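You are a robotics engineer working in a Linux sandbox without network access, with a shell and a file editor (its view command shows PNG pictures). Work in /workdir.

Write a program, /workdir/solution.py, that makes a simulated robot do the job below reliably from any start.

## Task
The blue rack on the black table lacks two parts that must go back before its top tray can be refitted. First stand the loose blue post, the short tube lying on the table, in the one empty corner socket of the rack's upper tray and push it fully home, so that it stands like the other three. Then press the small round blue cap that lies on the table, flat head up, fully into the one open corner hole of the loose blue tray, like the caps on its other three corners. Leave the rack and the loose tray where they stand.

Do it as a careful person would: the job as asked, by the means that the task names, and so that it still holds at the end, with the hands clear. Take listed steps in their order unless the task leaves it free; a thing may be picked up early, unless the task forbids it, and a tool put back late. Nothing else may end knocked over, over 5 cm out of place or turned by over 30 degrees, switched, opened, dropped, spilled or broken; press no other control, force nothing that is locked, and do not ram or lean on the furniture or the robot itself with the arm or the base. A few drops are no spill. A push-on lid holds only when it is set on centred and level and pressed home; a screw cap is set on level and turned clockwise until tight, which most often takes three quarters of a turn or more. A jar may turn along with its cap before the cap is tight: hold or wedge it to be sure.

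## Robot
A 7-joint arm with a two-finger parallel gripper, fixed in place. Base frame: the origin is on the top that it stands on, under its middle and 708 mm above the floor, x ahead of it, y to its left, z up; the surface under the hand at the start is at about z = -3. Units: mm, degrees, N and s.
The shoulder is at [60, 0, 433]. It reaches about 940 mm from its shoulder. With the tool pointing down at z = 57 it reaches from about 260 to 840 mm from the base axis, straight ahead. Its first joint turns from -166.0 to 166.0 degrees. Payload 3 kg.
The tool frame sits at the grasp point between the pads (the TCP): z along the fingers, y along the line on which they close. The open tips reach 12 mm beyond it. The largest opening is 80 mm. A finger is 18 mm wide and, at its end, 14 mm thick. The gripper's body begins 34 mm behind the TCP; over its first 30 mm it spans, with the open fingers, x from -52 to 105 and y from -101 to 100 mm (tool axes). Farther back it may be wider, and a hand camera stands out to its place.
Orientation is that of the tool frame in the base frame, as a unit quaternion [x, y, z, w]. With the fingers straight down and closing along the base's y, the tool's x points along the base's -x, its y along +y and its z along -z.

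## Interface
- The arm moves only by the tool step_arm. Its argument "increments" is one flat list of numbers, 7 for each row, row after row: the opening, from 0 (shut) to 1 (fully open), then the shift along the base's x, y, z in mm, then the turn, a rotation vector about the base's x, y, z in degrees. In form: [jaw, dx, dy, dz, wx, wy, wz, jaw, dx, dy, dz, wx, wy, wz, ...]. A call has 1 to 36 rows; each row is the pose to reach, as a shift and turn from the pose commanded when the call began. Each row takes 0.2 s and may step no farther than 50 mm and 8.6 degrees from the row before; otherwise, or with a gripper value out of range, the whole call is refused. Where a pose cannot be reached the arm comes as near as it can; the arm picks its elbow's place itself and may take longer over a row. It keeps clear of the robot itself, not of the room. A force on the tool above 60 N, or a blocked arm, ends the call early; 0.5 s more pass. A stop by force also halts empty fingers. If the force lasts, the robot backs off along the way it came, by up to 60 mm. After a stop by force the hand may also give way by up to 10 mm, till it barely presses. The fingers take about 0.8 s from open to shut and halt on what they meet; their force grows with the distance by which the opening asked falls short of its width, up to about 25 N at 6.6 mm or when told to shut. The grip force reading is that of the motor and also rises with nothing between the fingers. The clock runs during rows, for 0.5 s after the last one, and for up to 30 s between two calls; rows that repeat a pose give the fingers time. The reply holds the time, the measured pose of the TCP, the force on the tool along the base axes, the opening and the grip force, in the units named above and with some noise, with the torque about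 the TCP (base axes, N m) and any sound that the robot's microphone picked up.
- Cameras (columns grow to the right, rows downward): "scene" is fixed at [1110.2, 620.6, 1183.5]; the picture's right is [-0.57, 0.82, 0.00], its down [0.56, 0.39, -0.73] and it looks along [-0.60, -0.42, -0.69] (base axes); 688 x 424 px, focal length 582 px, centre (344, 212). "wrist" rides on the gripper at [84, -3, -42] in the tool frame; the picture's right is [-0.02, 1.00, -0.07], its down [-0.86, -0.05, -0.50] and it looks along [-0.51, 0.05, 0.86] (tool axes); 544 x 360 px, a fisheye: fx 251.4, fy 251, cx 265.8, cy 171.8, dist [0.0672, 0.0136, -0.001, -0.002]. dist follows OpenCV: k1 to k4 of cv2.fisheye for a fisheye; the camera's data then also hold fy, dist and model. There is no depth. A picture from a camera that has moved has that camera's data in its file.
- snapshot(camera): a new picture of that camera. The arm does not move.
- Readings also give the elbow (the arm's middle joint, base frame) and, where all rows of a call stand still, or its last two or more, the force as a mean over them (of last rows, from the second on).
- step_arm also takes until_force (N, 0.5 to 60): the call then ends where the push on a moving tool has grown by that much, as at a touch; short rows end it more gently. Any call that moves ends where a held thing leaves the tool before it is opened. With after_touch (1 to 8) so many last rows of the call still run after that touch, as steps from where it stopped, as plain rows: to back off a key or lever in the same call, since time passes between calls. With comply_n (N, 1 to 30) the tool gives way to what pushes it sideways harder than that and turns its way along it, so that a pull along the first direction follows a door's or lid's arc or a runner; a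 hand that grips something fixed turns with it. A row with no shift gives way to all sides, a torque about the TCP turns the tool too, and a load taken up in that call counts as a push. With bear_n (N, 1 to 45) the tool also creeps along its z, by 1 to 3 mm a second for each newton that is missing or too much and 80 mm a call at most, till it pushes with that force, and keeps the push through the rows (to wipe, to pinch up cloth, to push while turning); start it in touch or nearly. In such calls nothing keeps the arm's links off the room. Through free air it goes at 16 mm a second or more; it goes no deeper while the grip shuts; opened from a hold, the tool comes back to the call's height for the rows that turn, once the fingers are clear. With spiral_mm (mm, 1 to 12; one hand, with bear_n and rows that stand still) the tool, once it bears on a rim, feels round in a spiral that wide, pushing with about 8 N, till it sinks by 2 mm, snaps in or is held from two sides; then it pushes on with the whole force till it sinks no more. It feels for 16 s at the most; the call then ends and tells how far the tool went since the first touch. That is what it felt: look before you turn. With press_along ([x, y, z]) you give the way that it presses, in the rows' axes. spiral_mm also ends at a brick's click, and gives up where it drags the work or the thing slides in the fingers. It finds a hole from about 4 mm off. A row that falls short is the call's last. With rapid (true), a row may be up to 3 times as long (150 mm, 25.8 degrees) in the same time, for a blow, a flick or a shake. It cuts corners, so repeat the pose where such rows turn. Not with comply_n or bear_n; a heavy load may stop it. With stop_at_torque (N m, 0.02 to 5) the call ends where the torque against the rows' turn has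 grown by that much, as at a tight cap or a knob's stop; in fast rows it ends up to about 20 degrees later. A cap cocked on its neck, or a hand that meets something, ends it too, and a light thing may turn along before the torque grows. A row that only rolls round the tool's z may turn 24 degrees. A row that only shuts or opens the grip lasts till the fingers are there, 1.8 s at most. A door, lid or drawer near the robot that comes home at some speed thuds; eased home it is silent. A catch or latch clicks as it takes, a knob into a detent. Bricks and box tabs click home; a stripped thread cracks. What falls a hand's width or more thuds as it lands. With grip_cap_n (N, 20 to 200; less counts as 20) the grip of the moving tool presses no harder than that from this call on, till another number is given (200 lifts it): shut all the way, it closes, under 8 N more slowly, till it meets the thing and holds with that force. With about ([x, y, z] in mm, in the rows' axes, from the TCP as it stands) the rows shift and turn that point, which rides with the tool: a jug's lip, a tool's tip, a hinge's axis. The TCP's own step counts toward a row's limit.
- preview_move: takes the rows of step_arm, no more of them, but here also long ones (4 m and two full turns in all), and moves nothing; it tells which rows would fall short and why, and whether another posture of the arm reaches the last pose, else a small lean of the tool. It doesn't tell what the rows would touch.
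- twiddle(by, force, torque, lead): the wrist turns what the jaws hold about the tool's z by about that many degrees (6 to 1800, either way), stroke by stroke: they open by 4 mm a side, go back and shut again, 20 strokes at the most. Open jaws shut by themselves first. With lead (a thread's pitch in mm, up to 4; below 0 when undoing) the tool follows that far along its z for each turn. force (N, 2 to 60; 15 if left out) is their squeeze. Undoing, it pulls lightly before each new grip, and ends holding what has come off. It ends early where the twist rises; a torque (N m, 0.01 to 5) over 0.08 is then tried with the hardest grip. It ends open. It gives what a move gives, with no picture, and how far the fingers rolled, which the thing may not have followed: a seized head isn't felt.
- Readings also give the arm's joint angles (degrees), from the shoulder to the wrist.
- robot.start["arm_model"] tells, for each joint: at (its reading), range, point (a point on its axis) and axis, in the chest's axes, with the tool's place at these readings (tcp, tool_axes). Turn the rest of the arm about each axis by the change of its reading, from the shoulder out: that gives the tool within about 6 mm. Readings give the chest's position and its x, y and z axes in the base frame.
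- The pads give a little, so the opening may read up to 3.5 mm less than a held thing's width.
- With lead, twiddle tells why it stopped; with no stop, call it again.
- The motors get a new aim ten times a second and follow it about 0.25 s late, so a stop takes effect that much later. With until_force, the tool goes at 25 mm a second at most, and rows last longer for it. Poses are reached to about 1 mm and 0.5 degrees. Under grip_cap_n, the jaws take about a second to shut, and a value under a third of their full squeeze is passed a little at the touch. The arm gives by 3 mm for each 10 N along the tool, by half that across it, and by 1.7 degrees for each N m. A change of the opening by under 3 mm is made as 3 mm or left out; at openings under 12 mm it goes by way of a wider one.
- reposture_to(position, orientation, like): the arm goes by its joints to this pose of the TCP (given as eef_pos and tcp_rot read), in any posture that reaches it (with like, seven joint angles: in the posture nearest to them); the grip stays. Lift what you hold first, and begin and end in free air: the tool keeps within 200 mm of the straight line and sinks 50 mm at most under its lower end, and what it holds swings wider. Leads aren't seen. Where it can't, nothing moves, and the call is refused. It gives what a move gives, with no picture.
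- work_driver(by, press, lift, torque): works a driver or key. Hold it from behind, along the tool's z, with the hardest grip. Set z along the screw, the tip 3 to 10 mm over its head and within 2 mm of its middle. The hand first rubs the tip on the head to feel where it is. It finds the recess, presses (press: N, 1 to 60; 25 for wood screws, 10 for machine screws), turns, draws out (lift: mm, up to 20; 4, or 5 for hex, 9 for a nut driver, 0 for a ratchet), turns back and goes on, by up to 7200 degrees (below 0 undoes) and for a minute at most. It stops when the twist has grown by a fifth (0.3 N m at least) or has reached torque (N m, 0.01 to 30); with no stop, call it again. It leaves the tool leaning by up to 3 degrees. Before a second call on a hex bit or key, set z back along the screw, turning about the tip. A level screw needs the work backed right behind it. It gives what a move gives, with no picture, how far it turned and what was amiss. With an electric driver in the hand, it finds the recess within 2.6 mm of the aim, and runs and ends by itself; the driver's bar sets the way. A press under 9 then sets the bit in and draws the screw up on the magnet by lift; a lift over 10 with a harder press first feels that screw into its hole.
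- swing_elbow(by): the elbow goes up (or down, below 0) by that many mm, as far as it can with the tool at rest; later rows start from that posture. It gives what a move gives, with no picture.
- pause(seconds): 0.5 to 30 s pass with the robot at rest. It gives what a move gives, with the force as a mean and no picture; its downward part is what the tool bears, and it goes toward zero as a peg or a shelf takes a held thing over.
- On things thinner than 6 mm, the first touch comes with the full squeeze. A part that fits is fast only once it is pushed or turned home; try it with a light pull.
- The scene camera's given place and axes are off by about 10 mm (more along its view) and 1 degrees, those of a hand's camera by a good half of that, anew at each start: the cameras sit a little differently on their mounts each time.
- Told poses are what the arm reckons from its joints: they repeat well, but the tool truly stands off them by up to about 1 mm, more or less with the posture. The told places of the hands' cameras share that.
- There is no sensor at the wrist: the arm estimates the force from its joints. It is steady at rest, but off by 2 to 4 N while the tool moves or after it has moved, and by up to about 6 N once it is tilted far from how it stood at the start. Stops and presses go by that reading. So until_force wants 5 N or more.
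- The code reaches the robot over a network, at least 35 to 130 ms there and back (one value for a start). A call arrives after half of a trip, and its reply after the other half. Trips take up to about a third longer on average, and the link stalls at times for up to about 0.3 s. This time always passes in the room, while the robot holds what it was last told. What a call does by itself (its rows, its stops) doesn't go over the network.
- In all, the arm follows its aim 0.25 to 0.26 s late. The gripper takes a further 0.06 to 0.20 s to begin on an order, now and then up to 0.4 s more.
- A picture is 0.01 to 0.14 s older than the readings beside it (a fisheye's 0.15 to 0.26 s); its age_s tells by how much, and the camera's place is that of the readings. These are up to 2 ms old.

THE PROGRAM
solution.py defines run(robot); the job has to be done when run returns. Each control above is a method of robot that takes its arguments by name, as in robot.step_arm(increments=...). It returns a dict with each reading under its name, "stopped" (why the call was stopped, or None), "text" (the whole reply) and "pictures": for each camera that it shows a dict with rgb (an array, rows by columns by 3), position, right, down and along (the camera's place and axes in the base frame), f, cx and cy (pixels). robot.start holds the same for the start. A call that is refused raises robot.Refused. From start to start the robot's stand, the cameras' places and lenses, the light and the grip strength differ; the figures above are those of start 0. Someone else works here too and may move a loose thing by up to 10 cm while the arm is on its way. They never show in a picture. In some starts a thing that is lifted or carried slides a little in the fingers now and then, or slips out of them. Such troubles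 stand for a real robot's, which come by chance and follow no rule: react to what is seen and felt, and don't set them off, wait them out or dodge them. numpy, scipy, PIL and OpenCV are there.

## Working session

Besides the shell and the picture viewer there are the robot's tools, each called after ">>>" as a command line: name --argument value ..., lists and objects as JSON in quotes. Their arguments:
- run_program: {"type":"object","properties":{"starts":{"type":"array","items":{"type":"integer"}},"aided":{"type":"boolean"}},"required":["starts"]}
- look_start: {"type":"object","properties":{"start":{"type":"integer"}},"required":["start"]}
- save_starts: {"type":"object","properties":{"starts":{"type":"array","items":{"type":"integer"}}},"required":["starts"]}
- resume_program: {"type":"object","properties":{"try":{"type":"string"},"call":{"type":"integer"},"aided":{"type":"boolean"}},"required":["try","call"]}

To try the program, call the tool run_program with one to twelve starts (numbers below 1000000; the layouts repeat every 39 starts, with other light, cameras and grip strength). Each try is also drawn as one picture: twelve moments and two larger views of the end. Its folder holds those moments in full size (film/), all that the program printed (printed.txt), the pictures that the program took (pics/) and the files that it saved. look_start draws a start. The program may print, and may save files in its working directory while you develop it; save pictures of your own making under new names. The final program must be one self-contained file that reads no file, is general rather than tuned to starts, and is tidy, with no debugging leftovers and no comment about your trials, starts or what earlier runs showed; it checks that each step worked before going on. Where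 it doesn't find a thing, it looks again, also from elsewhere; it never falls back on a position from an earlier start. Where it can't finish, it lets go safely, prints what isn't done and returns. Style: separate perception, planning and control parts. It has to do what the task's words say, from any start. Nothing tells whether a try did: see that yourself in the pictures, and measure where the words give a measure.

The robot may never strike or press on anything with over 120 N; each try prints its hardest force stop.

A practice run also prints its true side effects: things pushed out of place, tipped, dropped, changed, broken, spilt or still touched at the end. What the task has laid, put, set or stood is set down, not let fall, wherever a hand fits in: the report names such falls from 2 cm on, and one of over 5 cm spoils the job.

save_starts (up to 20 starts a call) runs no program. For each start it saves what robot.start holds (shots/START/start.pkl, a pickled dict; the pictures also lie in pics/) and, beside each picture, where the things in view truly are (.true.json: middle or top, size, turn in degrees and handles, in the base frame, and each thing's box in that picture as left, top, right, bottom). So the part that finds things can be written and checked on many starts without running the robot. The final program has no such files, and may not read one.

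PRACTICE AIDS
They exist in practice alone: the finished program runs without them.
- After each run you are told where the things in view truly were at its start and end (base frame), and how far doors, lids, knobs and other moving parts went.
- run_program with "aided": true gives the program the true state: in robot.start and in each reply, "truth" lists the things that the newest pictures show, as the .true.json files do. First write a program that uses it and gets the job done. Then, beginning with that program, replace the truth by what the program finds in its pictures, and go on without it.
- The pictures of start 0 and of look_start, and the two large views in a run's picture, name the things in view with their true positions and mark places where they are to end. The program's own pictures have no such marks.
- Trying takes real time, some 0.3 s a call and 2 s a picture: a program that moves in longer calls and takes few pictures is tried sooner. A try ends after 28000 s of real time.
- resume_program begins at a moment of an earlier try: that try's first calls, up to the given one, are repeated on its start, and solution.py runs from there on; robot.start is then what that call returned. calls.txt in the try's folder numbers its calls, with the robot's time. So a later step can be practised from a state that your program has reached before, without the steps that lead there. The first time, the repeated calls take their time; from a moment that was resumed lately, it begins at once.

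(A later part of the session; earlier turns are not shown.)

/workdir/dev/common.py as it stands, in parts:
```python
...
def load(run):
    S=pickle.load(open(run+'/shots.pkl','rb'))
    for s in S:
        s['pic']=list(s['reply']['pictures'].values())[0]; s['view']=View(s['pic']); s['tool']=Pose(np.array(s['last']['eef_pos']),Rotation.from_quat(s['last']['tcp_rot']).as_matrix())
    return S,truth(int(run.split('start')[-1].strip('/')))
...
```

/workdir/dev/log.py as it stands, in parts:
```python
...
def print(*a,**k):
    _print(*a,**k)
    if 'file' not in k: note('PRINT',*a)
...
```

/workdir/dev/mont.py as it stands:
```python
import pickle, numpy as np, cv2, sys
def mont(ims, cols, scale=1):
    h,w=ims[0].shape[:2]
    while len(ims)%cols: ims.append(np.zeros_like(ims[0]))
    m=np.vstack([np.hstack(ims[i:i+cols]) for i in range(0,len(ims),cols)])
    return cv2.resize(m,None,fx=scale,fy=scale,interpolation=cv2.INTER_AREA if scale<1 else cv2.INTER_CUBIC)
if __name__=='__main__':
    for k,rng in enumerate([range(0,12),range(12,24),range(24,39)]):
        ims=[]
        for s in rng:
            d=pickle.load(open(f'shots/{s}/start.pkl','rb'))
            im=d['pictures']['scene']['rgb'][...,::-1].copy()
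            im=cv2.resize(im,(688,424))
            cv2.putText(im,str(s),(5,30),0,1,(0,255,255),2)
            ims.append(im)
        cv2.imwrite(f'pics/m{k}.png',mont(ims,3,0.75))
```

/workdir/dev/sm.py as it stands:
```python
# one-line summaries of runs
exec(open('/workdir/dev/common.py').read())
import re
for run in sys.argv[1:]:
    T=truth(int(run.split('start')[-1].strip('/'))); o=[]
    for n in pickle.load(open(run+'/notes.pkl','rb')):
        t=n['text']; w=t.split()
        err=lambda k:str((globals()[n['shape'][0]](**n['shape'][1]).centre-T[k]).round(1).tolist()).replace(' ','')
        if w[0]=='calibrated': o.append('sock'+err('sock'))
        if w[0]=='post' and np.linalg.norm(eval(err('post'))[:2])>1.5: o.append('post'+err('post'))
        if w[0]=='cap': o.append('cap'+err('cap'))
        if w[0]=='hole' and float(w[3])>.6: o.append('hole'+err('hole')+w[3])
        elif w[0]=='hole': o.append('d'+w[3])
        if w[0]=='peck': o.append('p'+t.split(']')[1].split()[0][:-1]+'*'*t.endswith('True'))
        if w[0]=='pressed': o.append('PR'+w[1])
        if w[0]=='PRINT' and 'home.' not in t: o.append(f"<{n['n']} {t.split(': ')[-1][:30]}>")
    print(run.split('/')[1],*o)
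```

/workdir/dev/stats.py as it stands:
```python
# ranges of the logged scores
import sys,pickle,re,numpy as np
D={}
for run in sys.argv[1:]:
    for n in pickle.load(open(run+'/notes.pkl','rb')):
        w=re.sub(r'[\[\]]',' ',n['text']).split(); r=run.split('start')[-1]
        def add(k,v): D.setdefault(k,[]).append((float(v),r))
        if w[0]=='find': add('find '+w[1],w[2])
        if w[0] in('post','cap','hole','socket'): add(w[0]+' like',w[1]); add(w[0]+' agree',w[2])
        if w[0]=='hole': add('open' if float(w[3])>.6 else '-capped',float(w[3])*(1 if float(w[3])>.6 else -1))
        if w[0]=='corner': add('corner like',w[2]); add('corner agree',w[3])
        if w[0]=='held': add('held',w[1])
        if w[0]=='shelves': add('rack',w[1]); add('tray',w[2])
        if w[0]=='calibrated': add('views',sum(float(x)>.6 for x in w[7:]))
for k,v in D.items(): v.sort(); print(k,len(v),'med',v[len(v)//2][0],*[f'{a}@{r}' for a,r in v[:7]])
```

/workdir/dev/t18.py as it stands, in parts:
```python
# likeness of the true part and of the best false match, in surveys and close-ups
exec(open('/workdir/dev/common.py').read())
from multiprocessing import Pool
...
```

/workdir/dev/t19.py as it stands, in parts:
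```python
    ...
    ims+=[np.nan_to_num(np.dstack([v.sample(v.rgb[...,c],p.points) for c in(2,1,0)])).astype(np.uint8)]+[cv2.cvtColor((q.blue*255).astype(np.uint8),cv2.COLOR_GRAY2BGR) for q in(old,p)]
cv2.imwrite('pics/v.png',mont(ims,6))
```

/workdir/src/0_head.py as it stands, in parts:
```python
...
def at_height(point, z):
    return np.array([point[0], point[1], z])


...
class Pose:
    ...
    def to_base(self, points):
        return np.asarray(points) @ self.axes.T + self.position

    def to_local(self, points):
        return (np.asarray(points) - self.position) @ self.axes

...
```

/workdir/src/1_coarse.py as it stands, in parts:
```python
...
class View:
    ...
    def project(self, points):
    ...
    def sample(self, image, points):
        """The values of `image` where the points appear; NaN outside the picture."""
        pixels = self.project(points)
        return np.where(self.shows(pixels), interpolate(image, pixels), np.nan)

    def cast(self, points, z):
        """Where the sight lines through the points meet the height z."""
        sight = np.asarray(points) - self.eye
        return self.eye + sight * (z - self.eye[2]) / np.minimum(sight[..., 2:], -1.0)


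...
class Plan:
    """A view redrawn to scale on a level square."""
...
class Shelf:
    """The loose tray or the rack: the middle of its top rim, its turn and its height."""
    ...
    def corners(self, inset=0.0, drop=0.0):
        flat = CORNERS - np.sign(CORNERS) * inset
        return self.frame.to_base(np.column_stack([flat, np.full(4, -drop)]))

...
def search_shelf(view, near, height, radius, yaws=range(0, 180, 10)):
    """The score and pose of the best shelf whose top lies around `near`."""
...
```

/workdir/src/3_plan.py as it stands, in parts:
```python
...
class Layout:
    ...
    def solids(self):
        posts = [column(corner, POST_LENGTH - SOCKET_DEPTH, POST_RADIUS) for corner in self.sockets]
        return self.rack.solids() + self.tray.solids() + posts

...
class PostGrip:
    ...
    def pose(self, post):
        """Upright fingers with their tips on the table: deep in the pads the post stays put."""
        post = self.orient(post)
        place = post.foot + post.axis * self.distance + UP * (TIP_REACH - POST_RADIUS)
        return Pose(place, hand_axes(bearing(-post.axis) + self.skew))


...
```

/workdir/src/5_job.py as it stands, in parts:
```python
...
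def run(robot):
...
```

>>> run_program --starts '[67,69,70,71,72,73,74,75,76,77,78,102]'

```text
start 67: the program ran to its end; ended at 166 s after 100 calls; force stops 0; side effects: none; picture: runs/022_start67/film.png
truly, at the start (base frame, mm): blue middle tray middle [216.0, -541.0, 194.0], turned 171.0 degrees; blue top tray middle [418.0, 52.0, 26.0], turned 180.0 degrees; blue corner cap middle [516.0, -98.0, 58.0], turned 180.0 degrees; blue post middle [144.0, -377.0, 278.0], turned 171.0 degrees; blue post middle [337.0, -409.0, 110.0], turned 171.0 degrees; blue corner cap middle [417.0, -238.0, -4.0], turned 180.0 degrees
truly, at the end (base frame, mm): blue middle tray middle [217.0, -541.0, 194.0], turned 170.0 degrees; blue top tray middle [418.0, 52.0, 26.0], turned 180.0 degrees; blue corner cap middle [319.0, -98.0, 58.0], turned 5.0 degrees; blue corner cap middle [515.0, -98.0, 58.0], turned 180.0 degrees; blue post middle [338.0, -410.0, 110.0], turned 170.0 degrees; blue post middle [145.0, -377.0, 110.0], turned 170.0 degrees; blue post middle [338.0, -410.0, 278.0], turned -9.0 degrees; blue corner cap middle [516.0, 202.0, 58.0], turned 180.0 degrees; blue post middle [145.0, -377.0, 278.0], turned 170.0 degrees; rubber mallet middle [299.0, 383.0, 19.0], turned -90.0 degrees; short black post middle [37.0, -401.0, 163.0], turned -177.0 degrees; lid middle [136.0, 270.0, 46.0], turned 178.0 degrees; parts box middle [136.0, 270.0, 19.0], turned 178.0 degrees
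The post and the cap are home.

start 69: the program ran to its end; ended at 153 s after 95 calls; force stops 0; side effects: none; picture: runs/022_start69/film.png
truly, at the start (base frame, mm): blue middle tray middle [518.0, -197.0, 198.0], turned -150.0 degrees; blue top tray middle [296.0, 389.0, 30.0], turned -141.0 degrees; blue post middle [358.0, -117.0, 282.0], turned -150.0 degrees; blue post middle [527.0, -18.0, 114.0], turned -150.0 degrees; long black post middle [291.0, -203.0, 484.0], turned -137.0 degrees; blue post middle [358.0, -117.0, 114.0], turned -150.0 degrees; blue post middle [679.0, -277.0, 282.0], turned -150.0 degrees; short black post middle [291.0, -203.0, 167.0], turned -137.0 degrees; blue corner cap middle [480.0, 165.0, 0.0], turned -141.0 degrees; blue post middle [366.0, 114.0, 5.0], turned -141.0 degrees
truly, at the end (base frame, mm): blue middle tray middle [518.0, -197.0, 198.0], turned -150.0 degrees; blue top tray middle [296.0, 387.0, 30.0], turned -141.0 degrees; blue corner cap middle [315.0, 209.0, 62.0], turned 136.0 degrees; blue corner cap middle [467.0, 333.0, 62.0], turned -141.0 degrees; blue corner cap middle [125.0, 441.0, 62.0], turned -141.0 degrees; blue post middle [528.0, -18.0, 114.0], turned -150.0 degrees; blue post middle [358.0, -117.0, 114.0], turned -150.0 degrees; blue post middle [528.0, -18.0, 282.0], turned -64.0 degrees; blue post middle [358.0, -117.0, 282.0], turned -150.0 degrees; blue corner cap middle [277.0, 565.0, 62.0], turned -141.0 degrees; short black post middle [291.0, -203.0, 167.0], turned -137.0 degrees; lid middle [-74.0, 373.0, 54.0], turned -135.0 degrees; rubber mallet middle [-12.0, 587.0, 22.0], turned -53.0 degrees; parts box middle [-74.0, 373.0, 25.0], turned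 -135.0 degrees
The post and the cap are home.

start 70: the program ran to its end; ended at 165 s after 101 calls; force stops 0; side effects: none; picture: runs/022_start70/film.png
truly, at the start (base frame, mm): blue middle tray middle [518.0, -134.0, 201.0], turned -142.0 degrees; blue top tray middle [218.0, 416.0, 33.0], turned -133.0 degrees; blue post middle [349.0, -76.0, 285.0], turned -142.0 degrees; blue post middle [503.0, 45.0, 117.0], turned -142.0 degrees; long black post middle [294.0, -171.0, 487.0], turned -129.0 degrees; blue post middle [349.0, -76.0, 117.0], turned -142.0 degrees; blue post middle [688.0, -191.0, 285.0], turned -142.0 degrees; short black post middle [294.0, -171.0, 170.0], turned -129.0 degrees; blue post middle [534.0, -312.0, 285.0], turned -142.0 degrees; black middle tray middle [361.0, -324.0, 311.0], turned -129.0 degrees; blue bottom tray middle [518.0, -134.0, 33.0], turned -142.0 degrees; long black post middle [524.0, -358.0, 487.0], turned -129.0 degrees; blue corner cap middle [431.0, 219.0, 3.0], turned -133.0 degrees; blue post middle [325.0, 154.0, 7.0], turned -133.0 degrees; blue post middle [688.0, -191.0, 117.0], turned -142.0 degrees
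truly, at the end (base frame, mm): blue middle tray middle [519.0, -134.0, 201.0], turned -142.0 degrees; blue top tray middle [217.0, 416.0, 33.0], turned -133.0 degrees; blue corner cap middle [260.0, 242.0, 65.0], turned 9.0 degrees; blue corner cap middle [394.0, 385.0, 65.0], turned -133.0 degrees; blue corner cap middle [41.0, 446.0, 65.0], turned -133.0 degrees; blue post middle [503.0, 45.0, 117.0], turned -142.0 degrees; blue post middle [349.0, -76.0, 117.0], turned -142.0 degrees; blue post middle [503.0, 45.0, 284.0], turned -47.0 degrees; blue post middle [349.0, -76.0, 285.0], turned -142.0 degrees; blue corner cap middle [174.0, 589.0, 65.0], turned -133.0 degrees; lid middle [-130.0, 350.0, 54.0], turned -102.0 degrees; parts box middle [-130.0, 350.0, 26.0], turned -102.0 degrees; rubber mallet middle [-109.0, 567.0, 25.0], turned -52.0 degrees; short black post middle [365.0, -192.0, 169.0], turned -137.0 degrees
The post and the cap are home.

start 71: the program ran to its end; ended at 163 s after 97 calls; force stops 0; side effects: none; picture: runs/022_start71/film.png
truly, at the start (base frame, mm): blue middle tray middle [531.0, -167.0, 199.0], turned -141.0 degrees; blue top tray middle [218.0, 376.0, 31.0], turned -131.0 degrees; blue post middle [360.0, -113.0, 283.0], turned -141.0 degrees; long black post middle [308.0, -209.0, 485.0], turned -128.0 degrees; black middle tray middle [377.0, -360.0, 309.0], turned -128.0 degrees; blue post middle [551.0, -345.0, 283.0], turned -141.0 degrees; short black post middle [308.0, -209.0, 168.0], turned -128.0 degrees; long black post middle [542.0, -390.0, 485.0], turned -128.0 degrees; blue post middle [702.0, -220.0, 283.0], turned -141.0 degrees; blue post middle [360.0, -113.0, 115.0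], turned -141.0 degrees; short black post middle [542.0, -390.0, 168.0], turned -128.0 degrees; long black post middle [213.0, -330.0, 485.0], turned -128.0 degrees; blue post middle [512.0, 12.0, 115.0], turned -141.0 degrees; blue post middle [551.0, -345.0, 115.0], turned -141.0 degrees; blue bottom tray middle [531.0, -167.0, 31.0], turned -141.0 degrees; short black post middle [213.0, -330.0, 168.0], turned -128.0 degrees
truly, at the end (base frame, mm): blue middle tray middle [532.0, -166.0, 199.0], turned -141.0 degrees; blue top tray middle [219.0, 377.0, 31.0], turned -131.0 degrees; blue corner cap middle [268.0, 205.0, 63.0], turned 152.0 degrees; blue corner cap middle [397.0, 352.0, 63.0], turned -131.0 degrees; blue corner cap middle [42.0, 402.0, 63.0], turned -131.0 degrees; blue post middle [513.0, 12.0, 115.0], turned -141.0 degrees; blue post middle [361.0, -112.0, 115.0], turned -141.0 degrees; blue post middle [513.0, 12.0, 283.0], turned 41.0 degrees; blue corner cap middle [170.0, 549.0, 63.0], turned -131.0 degrees; blue post middle [361.0, -112.0, 283.0], turned -141.0 degrees; short black post middle [308.0, -209.0, 168.0], turned -128.0 degrees; lid middle [-142.0, 309.0, 54.0], turned -124.0 degrees; parts box middle [-142.0, 309.0, 25.0], turned -124.0 degrees; rubber mallet middle [-61.0, 537.0, 23.0], turned 9.0 degrees
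The post and the cap are home.

start 72: the program ran to its end; ended at 150 s after 94 calls; force stops 0; side effects: none; picture: runs/022_start72/film.png
truly, at the start (base frame, mm): blue middle tray middle [514.0, -188.0, 196.0], turned -142.0 degrees; blue top tray middle [215.0, 363.0, 28.0], turned -133.0 degrees; blue post middle [344.0, -130.0, 280.0], turned -142.0 degrees; long black post middle [289.0, -225.0, 482.0], turned -129.0 degrees; short black post middle [289.0, -225.0, 165.0], turned -129.0 degrees; blue post middle [344.0, -130.0, 112.0], turned -142.0 degrees; blue post middle [499.0, -10.0, 112.0], turned -142.0 degrees; black middle tray middle [355.0, -378.0, 306.0], turned -129.0 degrees; blue post middle [529.0, -367.0, 280.0], turned -142.0 degrees; long black post middle [192.0, -344.0, 482.0], turned -129.0 degrees; blue post middle [683.0, -247.0, 280.0], turned -142.0 degrees; long black post middle [518.0, -412.0, 482.0], turned -129.0 degrees; blue bottom tray middle [514.0, -188.0, 28.0], turned -142.0 degrees; short black post middle [192.0, -344.0, 165.0], turned -129.0 degrees; short black post middle [518.0, -412.0, 165.0], turned -129.0 degrees; blue post middle [683.0, -247.0, 112.0], turned -142.0 degrees
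truly, at the end (base frame, mm): blue middle tray middle [514.0, -189.0, 196.0], turned -142.0 degrees; blue top tray middle [215.0, 362.0, 28.0], turned -133.0 degrees; blue corner cap middle [258.0, 189.0, 60.0], turned 177.0 degrees; blue corner cap middle [391.0, 332.0, 61.0], turned -133.0 degrees; blue corner cap middle [38.0, 393.0, 61.0], turned -133.0 degrees; blue post middle [500.0, -10.0, 112.0], turned -142.0 degrees; blue post middle [345.0, -130.0, 112.0], turned -142.0 degrees; blue post middle [501.0, -10.0, 280.0], turned 47.0 degrees; blue corner cap middle [172.0, 536.0, 61.0], turned -133.0 degrees; short black post middle [289.0, -225.0, 165.0], turned -129.0 degrees; lid middle [-150.0, 308.0, 50.0], turned -144.0 degrees
The post and the cap are home.

start 73: the program ran to its end; ended at 152 s after 99 calls; force stops 0; side effects: none; picture: runs/022_start73/film.png
truly, at the start (base frame, mm): blue middle tray middle [513.0, -239.0, 201.0], turned -146.0 degrees; blue top tray middle [258.0, 333.0, 33.0], turned -137.0 degrees; blue corner cap middle [228.0, 510.0, 65.0], turned -137.0 degrees; blue corner cap middle [431.0, 289.0, 65.0], turned -137.0 degrees; blue corner cap middle [84.0, 377.0, 65.0], turned -137.0 degrees
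truly, at the end (base frame, mm): blue middle tray middle [514.0, -239.0, 201.0], turned -147.0 degrees; blue top tray middle [257.0, 333.0, 33.0], turned -137.0 degrees; blue corner cap middle [287.0, 156.0, 65.0], turned 171.0 degrees; blue corner cap middle [431.0, 289.0, 65.0], turned -137.0 degrees; blue post middle [513.0, -60.0, 117.0], turned -147.0 degrees; blue post middle [349.0, -168.0, 117.0], turned -147.0 degrees; blue post middle [513.0, -60.0, 285.0], turned 44.0 degrees; blue post middle [349.0, -168.0, 285.0], turned -147.0 degrees; blue corner cap middle [228.0, 509.0, 65.0], turned -137.0 degrees; short black post middle [287.0, -258.0, 170.0], turned -134.0 degrees; lid middle [-111.0, 303.0, 55.0], turned -140.0 degrees; rubber mallet middle [-37.0, 539.0, 25.0], turned -33.0 degrees
The post and the cap are home.

start 74: the program ran to its end; ended at 147 s after 93 calls; force stops 0; side effects: none; picture: runs/022_start74/film.png
truly, at the start (base frame, mm): blue middle tray middle [499.0, -138.0, 194.0], turned -141.0 degrees; blue top tray middle [190.0, 407.0, 26.0], turned -132.0 degrees; blue corner cap middle [367.0, 380.0, 58.0], turned -132.0 degrees; blue corner cap middle [143.0, 580.0, 58.0], turned -132.0 degrees; blue corner cap middle [13.0, 434.0, 58.0], turned -132.0 degrees
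truly, at the end (base frame, mm): blue middle tray middle [499.0, -138.0, 194.0], turned -141.0 degrees; blue top tray middle [190.0, 407.0, 26.0], turned -132.0 degrees; blue corner cap middle [236.0, 234.0, 58.0], turned 70.0 degrees; blue corner cap middle [367.0, 380.0, 58.0], turned -132.0 degrees; blue corner cap middle [13.0, 434.0, 58.0], turned -132.0 degrees; blue post middle [482.0, 40.0, 110.0], turned -141.0 degrees; blue post middle [329.0, -83.0, 110.0], turned -141.0 degrees; blue post middle [482.0, 40.0, 278.0], turned 38.0 degrees; blue corner cap middle [144.0, 580.0, 58.0], turned -132.0 degrees; blue post middle [329.0, -83.0, 278.0], turned -141.0 degrees; rubber mallet middle [-136.0, 538.0, 20.0], turned -42.0 degrees; short black post middle [275.0, -179.0, 163.0], turned -128.0 degrees; lid middle [-169.0, 349.0, 48.0], turned -149.0 degrees; parts box middle [-169.0, 349.0, 20.0], turned -149.0 degrees
The post and the cap are home.

start 75: the program ran to its end; ended at 147 s after 92 calls; force stops 0; side effects: none; picture: runs/022_start75/film.png
truly, at the start (base frame, mm): blue middle tray middle [539.0, -157.0, 201.0], turned -141.0 degrees; blue top tray middle [226.0, 386.0, 33.0], turned -131.0 degrees; blue corner cap middle [403.0, 360.0, 65.0], turned -131.0 degrees; blue post middle [368.0, -104.0, 285.0], turned -141.0 degrees; blue corner cap middle [443.0, 194.0, 3.0], turned -131.0 degrees; blue post middle [519.0, 21.0, 117.0], turned -141.0 degrees; blue post middle [339.0, 126.0, 8.0], turned -131.0 degrees
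truly, at the end (base frame, mm): blue middle tray middle [539.0, -157.0, 201.0], turned -141.0 degrees; blue top tray middle [224.0, 384.0, 33.0], turned -132.0 degrees; blue corner cap middle [270.0, 211.0, 65.0], turned -178.0 degrees; blue corner cap middle [401.0, 356.0, 65.0], turned -132.0 degrees; blue post middle [520.0, 21.0, 117.0], turned -141.0 degrees; blue post middle [368.0, -103.0, 117.0], turned -141.0 degrees; blue post middle [520.0, 21.0, 285.0], turned 40.0 degrees; blue post middle [368.0, -103.0, 285.0], turned -141.0 degrees; blue corner cap middle [178.0, 557.0, 65.0], turned -132.0 degrees; short black post middle [315.0, -199.0, 170.0], turned -128.0 degrees; rubber mallet middle [-108.0, 529.0, 27.0], turned -44.0 degrees; lid middle [-141.0, 320.0, 57.0], turned -121.0 degrees; parts box middle [-141.0, 320.0, 28.0], turned -121.0 degrees
The post and the cap are home.

start 76: the program ran to its end; ended at 146 s after 92 calls; force stops 0; side effects: none; picture: runs/022_start76/film.png
truly, at the start (base frame, mm): blue middle tray middle [501.0, -179.0, 201.0], turned -142.0 degrees; blue top tray middle [199.0, 370.0, 33.0], turned -133.0 degrees; blue corner cap middle [154.0, 543.0, 66.0], turned -133.0 degrees; blue corner cap middle [375.0, 341.0, 66.0], turned -133.0 degrees; blue corner cap middle [22.0, 399.0, 66.0], turned -133.0 degrees
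truly, at the end (base frame, mm): blue middle tray middle [502.0, -179.0, 201.0], turned -142.0 degrees; blue top tray middle [199.0, 370.0, 33.0], turned -132.0 degrees; blue corner cap middle [243.0, 196.0, 65.0], turned 100.0 degrees; blue corner cap middle [375.0, 341.0, 66.0], turned -132.0 degrees; blue corner cap middle [22.0, 399.0, 66.0], turned -132.0 degrees; blue post middle [487.0, 0.0, 117.0], turned -142.0 degrees; blue post middle [332.0, -121.0, 117.0], turned -142.0 degrees; blue post middle [487.0, 0.0, 285.0], turned 40.0 degrees; blue post middle [332.0, -121.0, 285.0], turned -142.0 degrees; blue corner cap middle [154.0, 543.0, 66.0], turned -132.0 degrees; rubber mallet middle [-126.0, 504.0, 27.0], turned -43.0 degrees; short black post middle [277.0, -217.0, 170.0], turned -129.0 degrees; lid middle [-166.0, 307.0, 57.0], turned -127.0 degrees; parts box middle [-166.0, 307.0, 28.0], turned -127.0 degrees
The post and the cap are home.

start 77: the program ran to its end; ended at 172 s after 107 calls; force stops 0; side effects: none; picture: runs/022_start77/film.png
truly, at the start (base frame, mm): blue middle tray middle [509.0, -255.0, 194.0], turned -147.0 degrees; blue top tray middle [262.0, 321.0, 26.0], turned -138.0 degrees; blue post middle [346.0, -182.0, 278.0], turned -147.0 degrees; blue post middle [511.0, -76.0, 110.0], turned -147.0 degrees; long black post middle [282.0, -271.0, 480.0], turned -135.0 degrees; blue post middle [346.0, -182.0, 110.0], turned -147.0 degrees; blue post middle [344.0, 49.0, 1.0], turned -138.0 degrees; blue corner cap middle [456.0, 104.0, -4.0], turned -138.0 degrees; short black post middle [282.0, -271.0, 163.0], turned -135.0 degrees; blue corner cap middle [435.0, 274.0, 58.0], turned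 -138.0 degrees; blue post middle [673.0, -329.0, 278.0], turned -147.0 degrees
truly, at the end (base frame, mm): blue middle tray middle [510.0, -255.0, 194.0], turned -147.0 degrees; blue top tray middle [262.0, 321.0, 26.0], turned -138.0 degrees; blue corner cap middle [289.0, 144.0, 58.0], turned 129.0 degrees; blue corner cap middle [435.0, 275.0, 58.0], turned -138.0 degrees; blue corner cap middle [89.0, 368.0, 58.0], turned -138.0 degrees; blue post middle [511.0, -76.0, 110.0], turned -148.0 degrees; blue post middle [346.0, -182.0, 110.0], turned -147.0 degrees; blue post middle [512.0, -76.0, 278.0], turned 32.0 degrees; blue corner cap middle [235.0, 499.0, 58.0], turned -138.0 degrees; blue post middle [346.0, -182.0, 278.0], turned -147.0 degrees; short black post middle [282.0, -271.0, 163.0], turned -135.0 degrees; rubber mallet middle [-60.0, 505.0, 18.0], turned -57.0 degrees; lid middle [-112.0, 295.0, 46.0], turned -152.0 degrees; parts box middle [-112.0, 295.0, 19.0], turned -152.0 degrees
The post and the cap are home.

start 78: the program ran to its end; ended at 157 s after 96 calls; force stops 0; side effects: none; picture: runs/022_start78/film.png
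truly, at the start (base frame, mm): blue middle tray middle [462.0, -224.0, 200.0], turned -150.0 degrees; blue top tray middle [245.0, 364.0, 32.0], turned -141.0 degrees; blue post middle [302.0, -142.0, 284.0], turned -150.0 degrees; blue post middle [472.0, -45.0, 116.0], turned -150.0 degrees; blue post middle [302.0, -142.0, 116.0], turned -150.0 degrees; blue corner cap middle [427.0, 138.0, 2.0], turned -141.0 degrees; long black post middle [234.0, -228.0, 486.0], turned -138.0 degrees; blue corner cap middle [415.0, 309.0, 64.0], turned -141.0 degrees; blue post middle [313.0, 89.0, 7.0], turned -141.0 degrees; short black post middle [234.0, -228.0, 169.0], turned -138.0 degrees; blue post middle [621.0, -306.0, 284.0], turned -150.0 degrees
truly, at the end (base frame, mm): blue middle tray middle [462.0, -224.0, 200.0], turned -150.0 degrees; blue top tray middle [245.0, 364.0, 32.0], turned -141.0 degrees; blue corner cap middle [263.0, 185.0, 64.0], turned 53.0 degrees; blue corner cap middle [416.0, 309.0, 64.0], turned -141.0 degrees; blue post middle [472.0, -45.0, 116.0], turned -150.0 degrees; blue post middle [302.0, -142.0, 116.0], turned -150.0 degrees; blue post middle [472.0, -45.0, 284.0], turned -60.0 degrees; blue corner cap middle [227.0, 542.0, 64.0], turned -141.0 degrees; blue post middle [302.0, -142.0, 284.0], turned -150.0 degrees; rubber mallet middle [-55.0, 546.0, 24.0], turned -51.0 degrees; short black post middle [234.0, -228.0, 169.0], turned -138.0 degrees; lid middle [-125.0, 363.0, 56.0], turned -161.0 degrees; parts box middle [-125.0, 363.0, 27.0], turned -161.0 degrees
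The post and the cap are home.

start 102: the program ran to its end; ended at 232 s after 152 calls; force stops 0; side effects: none; picture: runs/022_start102/film.png
truly, at the start (base frame, mm): blue middle tray middle [474.0, -176.0, 195.0], turned -141.0 degrees; blue top tray middle [167.0, 371.0, 27.0], turned -132.0 degrees; blue post middle [304.0, -120.0, 279.0], turned -141.0 degrees; blue post middle [492.0, -354.0, 279.0], turned -141.0 degrees; blue post middle [645.0, -231.0, 279.0], turned -141.0 degrees; black middle tray middle [319.0, -368.0, 305.0], turned -128.0 degrees; long black post middle [251.0, -216.0, 481.0], turned -128.0 degrees; long black post middle [482.0, -400.0, 481.0], turned -128.0 degrees; short black post middle [251.0, -216.0, 164.0], turned -128.0 degrees; short black post middle [482.0, -400.0, 164.0], turned -128.0 degrees; blue post middle [304.0, -120.0, 111.0], turned -141.0 degrees; blue post middle [492.0, -354.0, 111.0], turned -141.0 degrees; blue post middle [457.0, 3.0, 111.0], turned -141.0 degrees; blue post middle [645.0, -231.0, 111.0], turned -141.0 degrees; blue bottom tray middle [474.0, -176.0, 27.0], turned -141.0 degrees; long black post middle [155.0, -336.0, 481.0], turned -128.0 degrees
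truly, at the end (base frame, mm): blue middle tray middle [498.0, -164.0, 195.0], turned -139.0 degrees; blue top tray middle [167.0, 371.0, 27.0], turned -132.0 degrees; blue post middle [670.0, -213.0, 279.0], turned -139.0 degrees; blue post middle [523.0, -342.0, 280.0], turned -139.0 degrees; blue post middle [670.0, -213.0, 111.0], turned -139.0 degrees; blue post middle [326.0, -115.0, 279.0], turned -139.0 degrees; blue bottom tray middle [498.0, -164.0, 27.0], turned -139.0 degrees; blue post middle [474.0, 13.0, 111.0], turned -139.0 degrees; blue post middle [326.0, -115.0, 111.0], turned -139.0 degrees
Setback in standing the post in the rack's empty socket: no empty socket was found.
Setback in standing the post in the rack's empty socket: no empty socket was found.
Setback in standing the post in the rack's empty socket: no empty socket was found.
Setback in standing the post in the rack's empty socket: no empty socket was found.
Setback in standing the post in the rack's empty socket: no empty socket was found.
Not done: standing the post in the rack's empty socket.
Not done: pressing the cap into the loose tray's open hole.
```

```bash
cd /workdir && python3 dev/sm.py runs/022*; python3 dev/stats.py runs/022*;  cut -c1-200 runs/022_start102/log.txt | grep -v 'pause\|snap ' | head -40
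```

```text
022_start102 <32 no empty socket was found.> <60 no empty socket was found.> <93 no empty socket was found.> <122 no empty socket was found.> <152 no empty socket was found.> <152 standing the post in the rack'> <152 pressing the cap into the loos>
022_start67 sock[0.3,0.2,0.6] p14.6* PR-0.20 cap[-0.1,0.6,0.6] hole[-0.1,0.0,0.6]0.88 p2.0 d0.09 PR-0.30 d0.14
022_start69 sock[-0.1,0.9,0.2] p14.7* PR-0.70 cap[-1.0,-0.1,0.2] hole[0.0,-0.7,-0.3]1.33 p2.2 d0.03 PR0.20 d0.14
022_start70 sock[0.1,-0.4,-0.2] p13.5* PR-0.10 cap[0.6,-0.3,-0.2] hole[-0.3,-0.6,-0.2]0.90 p2.0 d0.09 PR-0.20 d0.17
022_start71 sock[0.1,0.6,-0.1] p14.7* PR-0.10 cap[-0.2,0.6,-0.1] hole[0.3,0.5,-0.0]1.28 p2.3 d0.11 PR0.00 d0.19
022_start72 sock[-0.1,-0.3,0.7] post[1.1,-1.5,4.0] p14.6* PR-0.40 cap[-0.9,-0.5,0.7] hole[-0.6,0.2,0.6]1.20 p2.4 d0.05 PR-0.10 d0.08
022_start73 sock[-0.6,0.6,0.8] p13.0* PR-1.90 cap[-0.1,0.7,0.8] hole[-0.4,0.1,1.2]1.26 p2.6 d0.05 PR-0.60 d0.08
022_start74 sock[0.0,0.6,0.9] p14.6* PR0.00 cap[0.7,0.1,0.9] hole[0.9,1.1,1.7]1.05 p2.6 d0.23 PR-0.70 d0.34
022_start75 sock[1.0,-0.3,0.6] p14.6* PR-0.30 cap[0.4,-0.0,0.6] hole[0.2,0.4,0.7]1.31 p2.3 d0.13 PR-0.30 d0.18
022_start76 sock[0.3,0.2,0.2] p13.8* PR-0.40 cap[0.0,0.2,0.2] hole[0.7,1.0,0.5]0.99 p2.3 d0.17 PR-0.30 d0.26
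022_start77 sock[0.4,0.8,0.0] p14.8* PR0.00 cap[-1.0,0.8,0.0] hole[-0.1,0.8,-0.2]1.60 p2.1 d0.23 PR0.10 d0.34
022_start78 sock[0.2,-0.3,-0.1] p14.2* PR0.30 cap[-0.2,-0.5,-0.1] hole[1.5,0.7,-0.0]0.95 p2.8 d0.10 PR0.00 d0.20
rack 27 med 0.72 0.62@70 0.63@70 0.65@102 0.66@102 0.68@102 0.69@102 0.69@102
tray 27 med 0.86 0.81@70 0.85@102 0.85@102 0.85@102 0.85@76 0.85@78 0.86@102
corner like 55 med 0.13 -0.0@102 -0.0@102 -0.0@102 0.0@102 0.02@102 0.07@102 0.07@102
corner agree 55 med 0.48 0.03@102 0.19@102 0.19@102 0.29@102 0.29@102 0.32@102 0.35@102
socket like 66 med 0.56 0.28@78 0.3@69 0.3@72 0.31@78 0.32@69 0.32@73 0.34@72
socket agree 66 med 0.97 0.68@69 0.77@75 0.81@72 0.81@78 0.84@70 0.84@71 0.84@74
views 11 med 7.0 6.0@70 6.0@78 7.0@67 7.0@69 7.0@71 7.0@72 7.0@73
find post 11 med 0.93 0.85@76 0.89@67 0.89@75 0.91@69 0.92@73 0.93@70 0.93@74
post like 11 med 0.94 0.76@75 0.85@67 0.88@76 0.93@69 0.93@78 0.94@70 0.95@73
post agree 11 med 0.88 0.72@77 0.73@67 0.76@74 0.8@72 0.87@69 0.88@71 0.88@76
held 33 med 0.91 0.77@69 0.79@76 0.8@70 0.82@69 0.85@70 0.85@71 0.85@74
find cap 11 med 0.93 0.68@76 0.76@77 0.79@74 0.89@69 0.89@70 0.93@71 0.93@73
cap like 11 med 0.97 0.87@67 0.92@71 0.95@70 0.96@69 0.96@74 0.97@75 0.99@72
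cap agree 11 med 1.0 0.87@75 0.9@67 1.0@69 1.0@70 1.0@71 1.0@72 1.0@73
hole like 33 med 0.86 0.78@69 0.81@69 0.83@78 0.83@78 0.85@69 0.85@70 0.85@72
hole agree 33 med 1.0 0.94@77 0.97@70 0.97@78 1.0@67 1.0@67 1.0@67 1.0@69
open 11 med 1.2 0.88@67 0.9@70 0.95@78 0.99@76 1.05@74 1.2@72 1.26@73
-capped 22 med -0.14 -0.34@74 -0.34@77 -0.26@76 -0.23@74 -0.23@77 -0.2@78 -0.19@71
3 step_ 8.6 [453.4, -95.6, 364.5] F [0.3, -1.4, 0.4] g 80.1 q [14, -22, -28, 150, -13, 50, -3] {'d': [9.4, 99.6, 0.0]} 
4 repos 10.2 [453.8, -96.1, 404.0] F [-1.2, -0.4, -1.6] g 80.1 q [14, -26, -26, 147, -13, 57, -3] {'like': [14, -26, -26, 147, -13, 57, -3]} 
5 repos 11.8 [298.2, 62.3, 410.6] F [-0.2, 0.5, -0.8] g 80.1 q [39, -39, -18, 154, -13, 90, 0] {'like': [41, -39, -20, 153, -13, 91, 1]} 
   # shelves [0.65 0.85] 
   # darkness [0.34 0.95 0.00 0.00] 
8 repos 17.6 [277.3, -90.0, 399.0] F [-0.4, -1.5, -0.4] g 80.1 q [-80, -79, 43, 165, 44, 98, 19] {'like': [-77, -76, 41, 165, 42, 95, 21]} 
   # corner 1 0.26 0.58 [ 289.32 -108.92 235. ] r9.80
11 repos 22.5 [260.1, -147.0, 399.1] F [-0.2, 0.8, 0.4] g 80.1 q [-88, -76, 48, 163, 38, 90, -77] {'like': [-87, -76, 47, 163, 38, 90, -76]} 
   # corner 1 0.09 0.55 [ 274.45 -125.32 235. ] r10.02
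14 repos 27.3 [409.3, 24.3, 399.0] F [-1.2, -0.8, -0.2] g 80.1 q [-58, -51, 52, 150, 43, 79, 26] {'like': [-60, -54, 54, 150, 46, 82, 24]} 
   # corner 0 0.29 0.55 [434.05 20.77 235. ] r10.05
17 repos 31.4 [421.5, -34.0, 399.7] F [0.8, 0.2, 0.6] g 80.1 q [-37, -32, 32, 149, 12, 65, -46] {'like': [-40, -32, 34, 149, 14, 66, -47]} 
   # corner 0 0.02 0.19 [440.22 -25.01 235. ] r10.04
20 repos 36.1 [480.6, -314.0, 399.1] F [-0.6, 0.0, -0.3] g 80.1 q [-53, 0, 15, 122, 8, 62, 56] {'like': [-54, 0, 15, 122, 8, 62, 56]} 
   # corner 2 0.26 0.45 [ 478.62 -345.22 235. ] r9.83
23 repos 40.5 [453.2, -366.3, 399.2] F [-1.5, 1.1, -0.1] g 80.1 q [-53, 4, 12, 118, -5, 65, -30] {'like': [-45, 4, 3, 117, -5, 66, -30]} 
   # corner 2 0.10 0.35 [ 498.87 -349.6 235. ] r10.01
26 repos 44.8 [534.9, -278.5, 438.9] F [-0.9, -0.1, -0.8] g 80.1 q [-8, 7, -26, 107, 8, 77, 10] {'like': [-7, 7, -27, 107, 8, 78, 10]} 
27 repos 46.8 [616.9, -191.1, 399.4] F [-1.0, 0.2, 0.7] g 80.1 q [34, 20, -60, 107, 26, 70, 44] {'like': [36, 22, -63, 107, 27, 70, 43]} 
   # corner 3 0.13 0.45 [ 621.6 -208.24 235. ] r9.80
30 repos 51.5 [607.3, -249.6, 398.9] F [0.2, 1.0, -0.7] g 80.1 q [37, 36, -73, 101, 29, 75, -53] {'like': [38, 38, -76, 101, 32, 77, -55]} 
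   # corner 3 0.07 0.39 [ 651.72 -211. 235. ] r9.74
   # PRINT Setback in standing the post in the rack's empty socket: no empty socket was found. 
33 repos 55.9 [455.6, -102.1, 444.3] F [-0.8, 0.2, -0.6] g 80.1 q [37, -9, -51, 121, 0, 94, -27] {'like': [35, -8, -49, 120, 0, 95, -28]} 
34 repos 57.6 [305.7, 45.9, 410.3] F [0.3, 1.0, -0.4] g 80.1 q [37, -39, -19, 153, -14, 90, -2] {'like': [40, -39, -22, 153, -16, 91, -1]} 
   # shelves [0.66 0.85] 
   # darkness [0.84 0.66 0.00 0.00] 
37 repos 61.5 [411.9, 26.0, 399.5] F [-1.4, -0.6, -0.3] g 80.1 q [11, -31, -10, 153, 2, 62, 61] {'like': [11, -31, -10, 153, 2, 61, 61]} 
   # corner 0 0.29 0.58 [434.56 22.17 235. ] r10.11
40 repos 65.8 [424.4, -31.4, 399.6] F [0.1, 0.0, -0.4] g 80.1 q [18, -28, -20, 148, -15, 66, -23] {'like': [19, -28, -21, 149, -15, 66, -22]} 
   # corner 0 -0.00 0.19 [465.52 -12.95 235. ] r9.95
43 repos 70.9 [281.7, -91.1, 399.4] F [0.0, -0.5, 0.4] g 80.1 q [-80, -78, 43, 164, 44, 97, 19] {'like': [-78, -76, 42, 165, 43, 95, 20]} 
   # corner 1 0.24 0.55 [ 294.79 -106.94 235. ] r10.24
46 repos 75.6 [264.6, -147.6, 399.8] F [-1.2, -0.6, 0.0] g 80.1 q [-88, -76, 48, 162, 39, 90, -77] {'like': [-88, -76, 48, 162, 38, 90, -77]} 
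   # corner 1 0.07 0.45 [ 316.81 -126.79 235. ] r10.07
49 repos 80.5 [489.2, -311.3, 399.1] F [-1.7, 0.7, -0.9] g 80.1 q [-136, -37, 86, 118, 44, 76, 31] {'like': [-136, -39, 86, 118, 46, 78, 30]}  heard: pop, thud, thud
   # corner 2 0.15 0.52 [ 514.18 -373.55 235. ] r9.91
52 repos 84.9 [461.9, -363.8, 399.1] F [-1.2, 0.6, -0.5] g 80.1 q [-144, -30, 94, 115, 26, 71, -53] {'like': [-144, -31, 94, 115, 27, 71, -54]} 
   # corner 2 0.17 0.45 [ 491.71 -340.48 235. ] r9.95
55 repos 89.2 [623.4, -185.8, 399.6] F [-2.0, -0.9, -0.5] g 80.1 q [-134, -41, 99, 104, 46, 80, 32] {'like': [-134, -40, 98, 105, 46, 80, 32]} 
```

View /workdir/runs/022_start102/film.png

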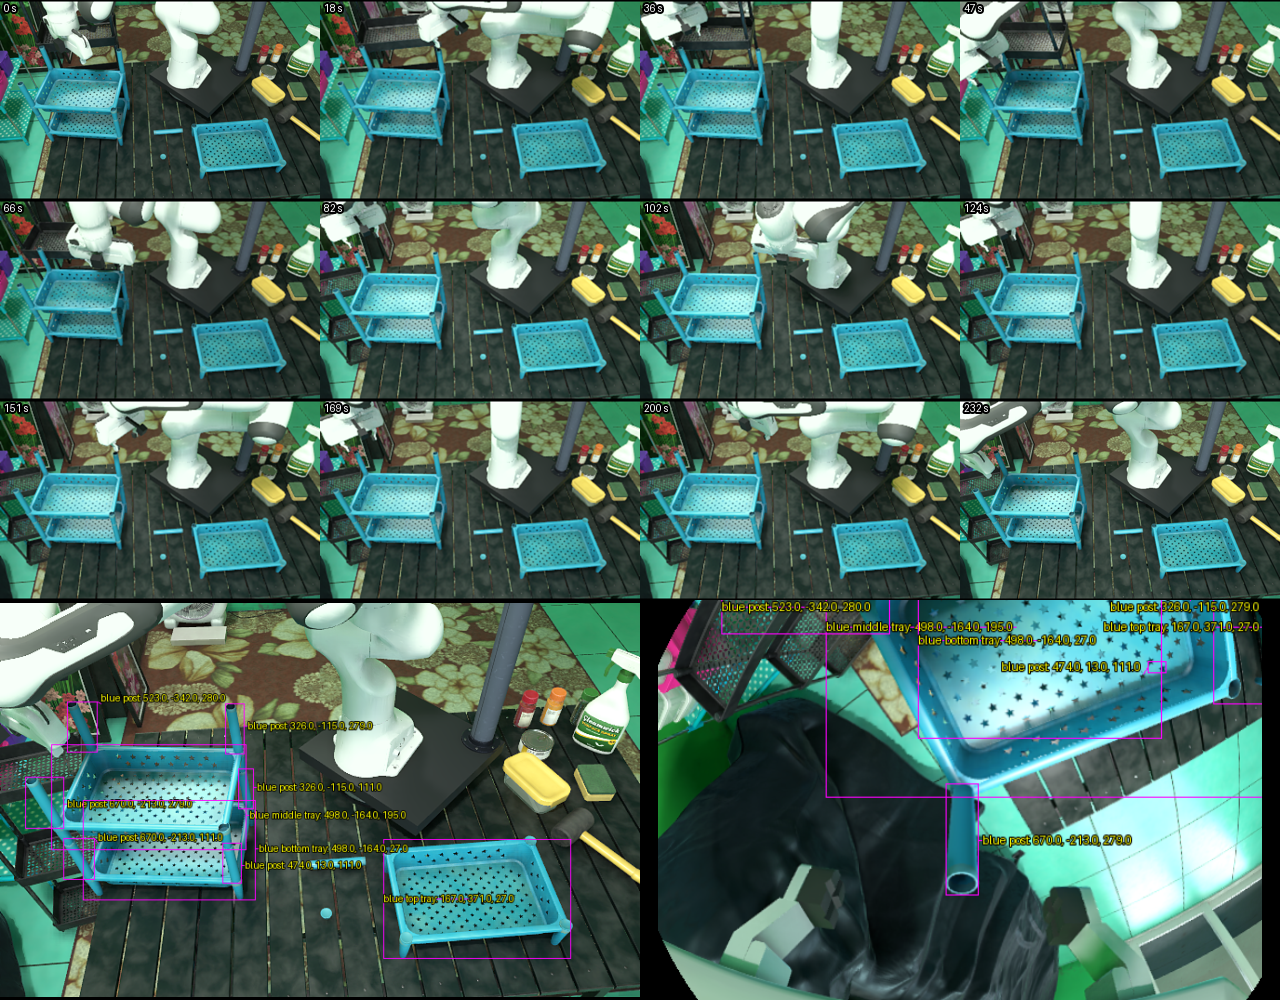

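```bash
cd /workdir && cat > dev/t20.py <<'EOF'
# rack fits in first surveys
exec(open('/workdir/dev/common.py').read())
from multiprocessing import Pool
def one(run):
    S,T=load(run); W=T['W']; s=[s for s in S if s['tag']=='survey'][0]; v=s['view']
    true=Shelf(at_height(W.to_base([200,594,0]),T['table']+238),T['yaw']-9.3,238.)
    g=replace(true,top=at_height(true.top+[10,10,0],235))
    sc,r=search_shelf(v,g.top,g.height,120.,g.yaw+np.arange(-30,31,10))
    im=np.ascontiguousarray(v.rgb[...,::-1]).astype(np.uint8)
    for sh,c in((true,(0,255,0)),(r,(0,0,255))):
        for so in sh.solids(): cv2.polylines(im,[cv2.convexHull(v.project(so).round().astype(np.int32))],True,c,1)
    cv2.putText(im,run[5:],(300,12),0,.4,(0,255,255),1)
    e=W.to_local(r.corners()[2])-W.to_local(T['sock'])
    return np.linalg.norm(e[:2]),f"{run.split('start')[-1]}:{sc:.2f}{e[:2].round().astype(int)}{r.yaw-true.yaw:.0f}",im,cv2.cvtColor((v.blue*255).astype(np.uint8),cv2.COLOR_GRAY2BGR)
R=sorted(Pool(2).map(one,sys.argv[1:]),key=lambda r:-r[0]); print(*[r[1] for r in R])
cv2.imwrite('pics/v.png',mont([r[2] for r in R[:3]]+[r[3] for r in R[:3]],3))
EOF
export OMP_NUM_THREADS=1; python3 dev/t20.py runs/01[679]* runs/022*
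```

```text
11:0.69[  7 -18]1 3:0.68[ -5 -16]2 16:0.72[ -3 -13]0 102:0.66[ 9 -9]3 8:0.72[10  6]1 4:0.72[ 3 10]1 61:0.77[10  3]1 76:0.75[-10   0]1 70:0.62[7 6]5 1:0.68[ 9 -1]1 5:0.77[-9  0]1 58:0.78[-9  2]0 77:0.74[8 2]0 10:0.80[2 8]1 78:0.71[2 8]-1 60:0.72[ 7 -3]1 13:0.68[6 5]-0 62:0.78[-7 -1]-0 57:0.75[-2  7]0 66:0.72[4 7]0 14:0.80[1 7]2 6:0.72[1 7]0 15:0.74[-4  6]1 12:0.79[5 5]0 7:0.77[ 6 -2]-0 68:0.80[2 6]0 71:0.74[-3 -5]2 7:0.77[ 6 -1]-0 75:0.73[-6  1]1 74:0.75[ 5 -2]-1 72:0.73[3 5]1 2:0.81[ 1 -5]1 67:0.81[-5  2]-0 65:0.78[ 4 -2]-0 9:0.72[-4 -2]0 17:0.79[0 4]1 69:0.69[-4 -1]1 67:0.81[-3  1]1 59:0.68[ 2 -2]3 63:0.78[-1 -2]0 73:0.73[-1 -1]-0 64:0.69[1 2]2
```

View /workdir/pics/v.png

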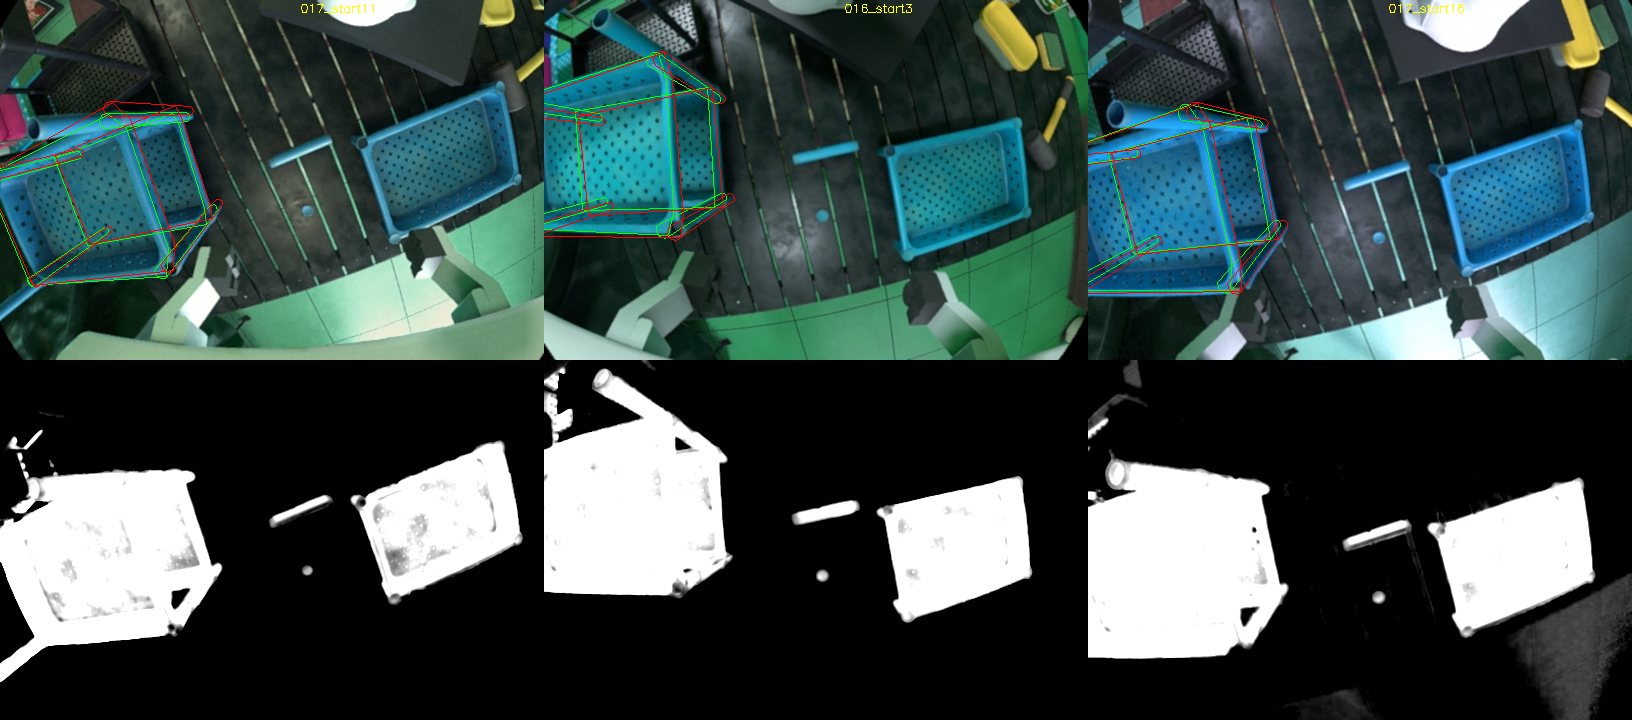

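```bash
cd /workdir && python3 - <<'EOF'
exec(open('/workdir/dev/common.py').read())
run='runs/022_start102'; S,T=load(run); ims=[]
for n in pickle.load(open(run+'/notes.pkl','rb')):
    if n['text'].startswith('corner') and n['n'] in(10,16,19):
        v=S[n['shot']]['view']; im=np.ascontiguousarray(v.rgb[...,::-1]).astype(np.uint8)
        for c,col in((T['sock'],(0,255,0)),(n['shape'][1]['centre'],(0,0,255))): cv2.circle(im,tuple(v.project(c).round().astype(int).tolist()),2,col,-1)
        print(n['text'],v.cast(v.pose.to_base([0,0,100]),235),T['sock']); ims.append(im)
cv2.imwrite('pics/v.png',mont(ims,3))
EOF
```

```text
corner 1 0.26 0.58 [ 296.67 -126.83  235.  ] [456.25   2.61 230.26]
corner 0 0.29 0.55 [443.47   1.47 235.  ] [456.25   2.61 230.26]
corner 0 0.02 0.19 [444.56   1.18 235.  ] [456.25   2.61 230.26]
```

View /workdir/pics/v.png

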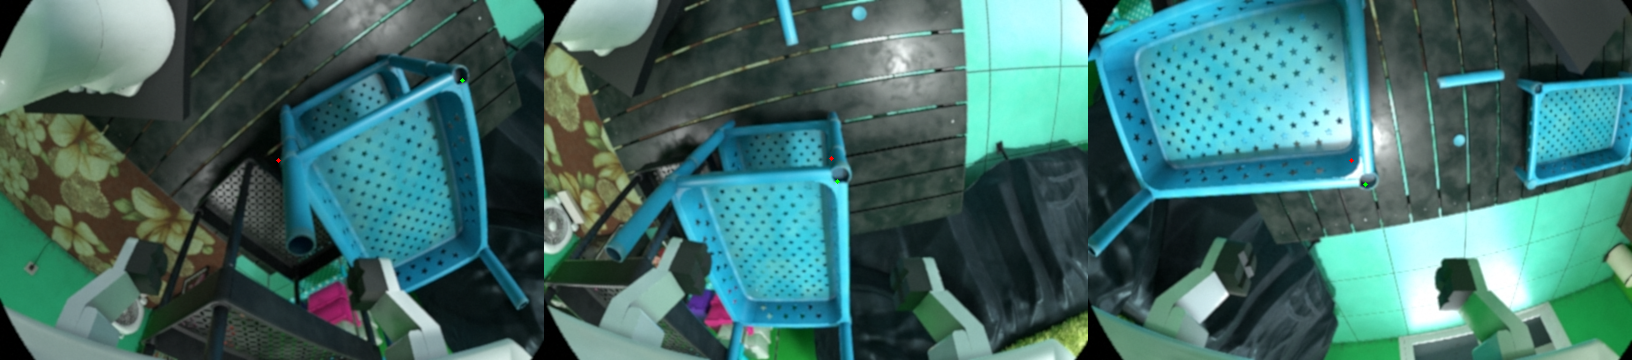

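```bash
cd /workdir && cat > dev/t21.py <<'EOF'
# plans around the true socket in the first close-up of each run
exec(open('/workdir/dev/common.py').read())
ims=[]
for run in sys.argv[1:]:
    S,T=load(run)
    for n in pickle.load(open(run+'/notes.pkl','rb')):
        if n['text'].startswith('corner') and n['n']<45:
            v=S[n['shot']]['view']; g=v.cast(v.pose.to_base([0,0,100]),235)
            if np.linalg.norm(g-T['sock'])>50: continue
            p=Plan(v,g,35.,.7); im=np.nan_to_num(np.dstack([v.sample(v.rgb[...,c],p.points) for c in(2,1,0)])).astype(np.uint8)
            im=np.hstack([im,cv2.cvtColor((p.blue*255).astype(np.uint8),cv2.COLOR_GRAY2BGR)]); cv2.putText(im,run.split('start')[-1]+n['text'][8:],(2,10),0,.35,(0,255,255),1); ims.append(im)
cv2.imwrite('pics/v.png',mont(ims,8))
EOF
python3 dev/t21.py runs/01[679]* runs/022*
```

```text
(no output)
```

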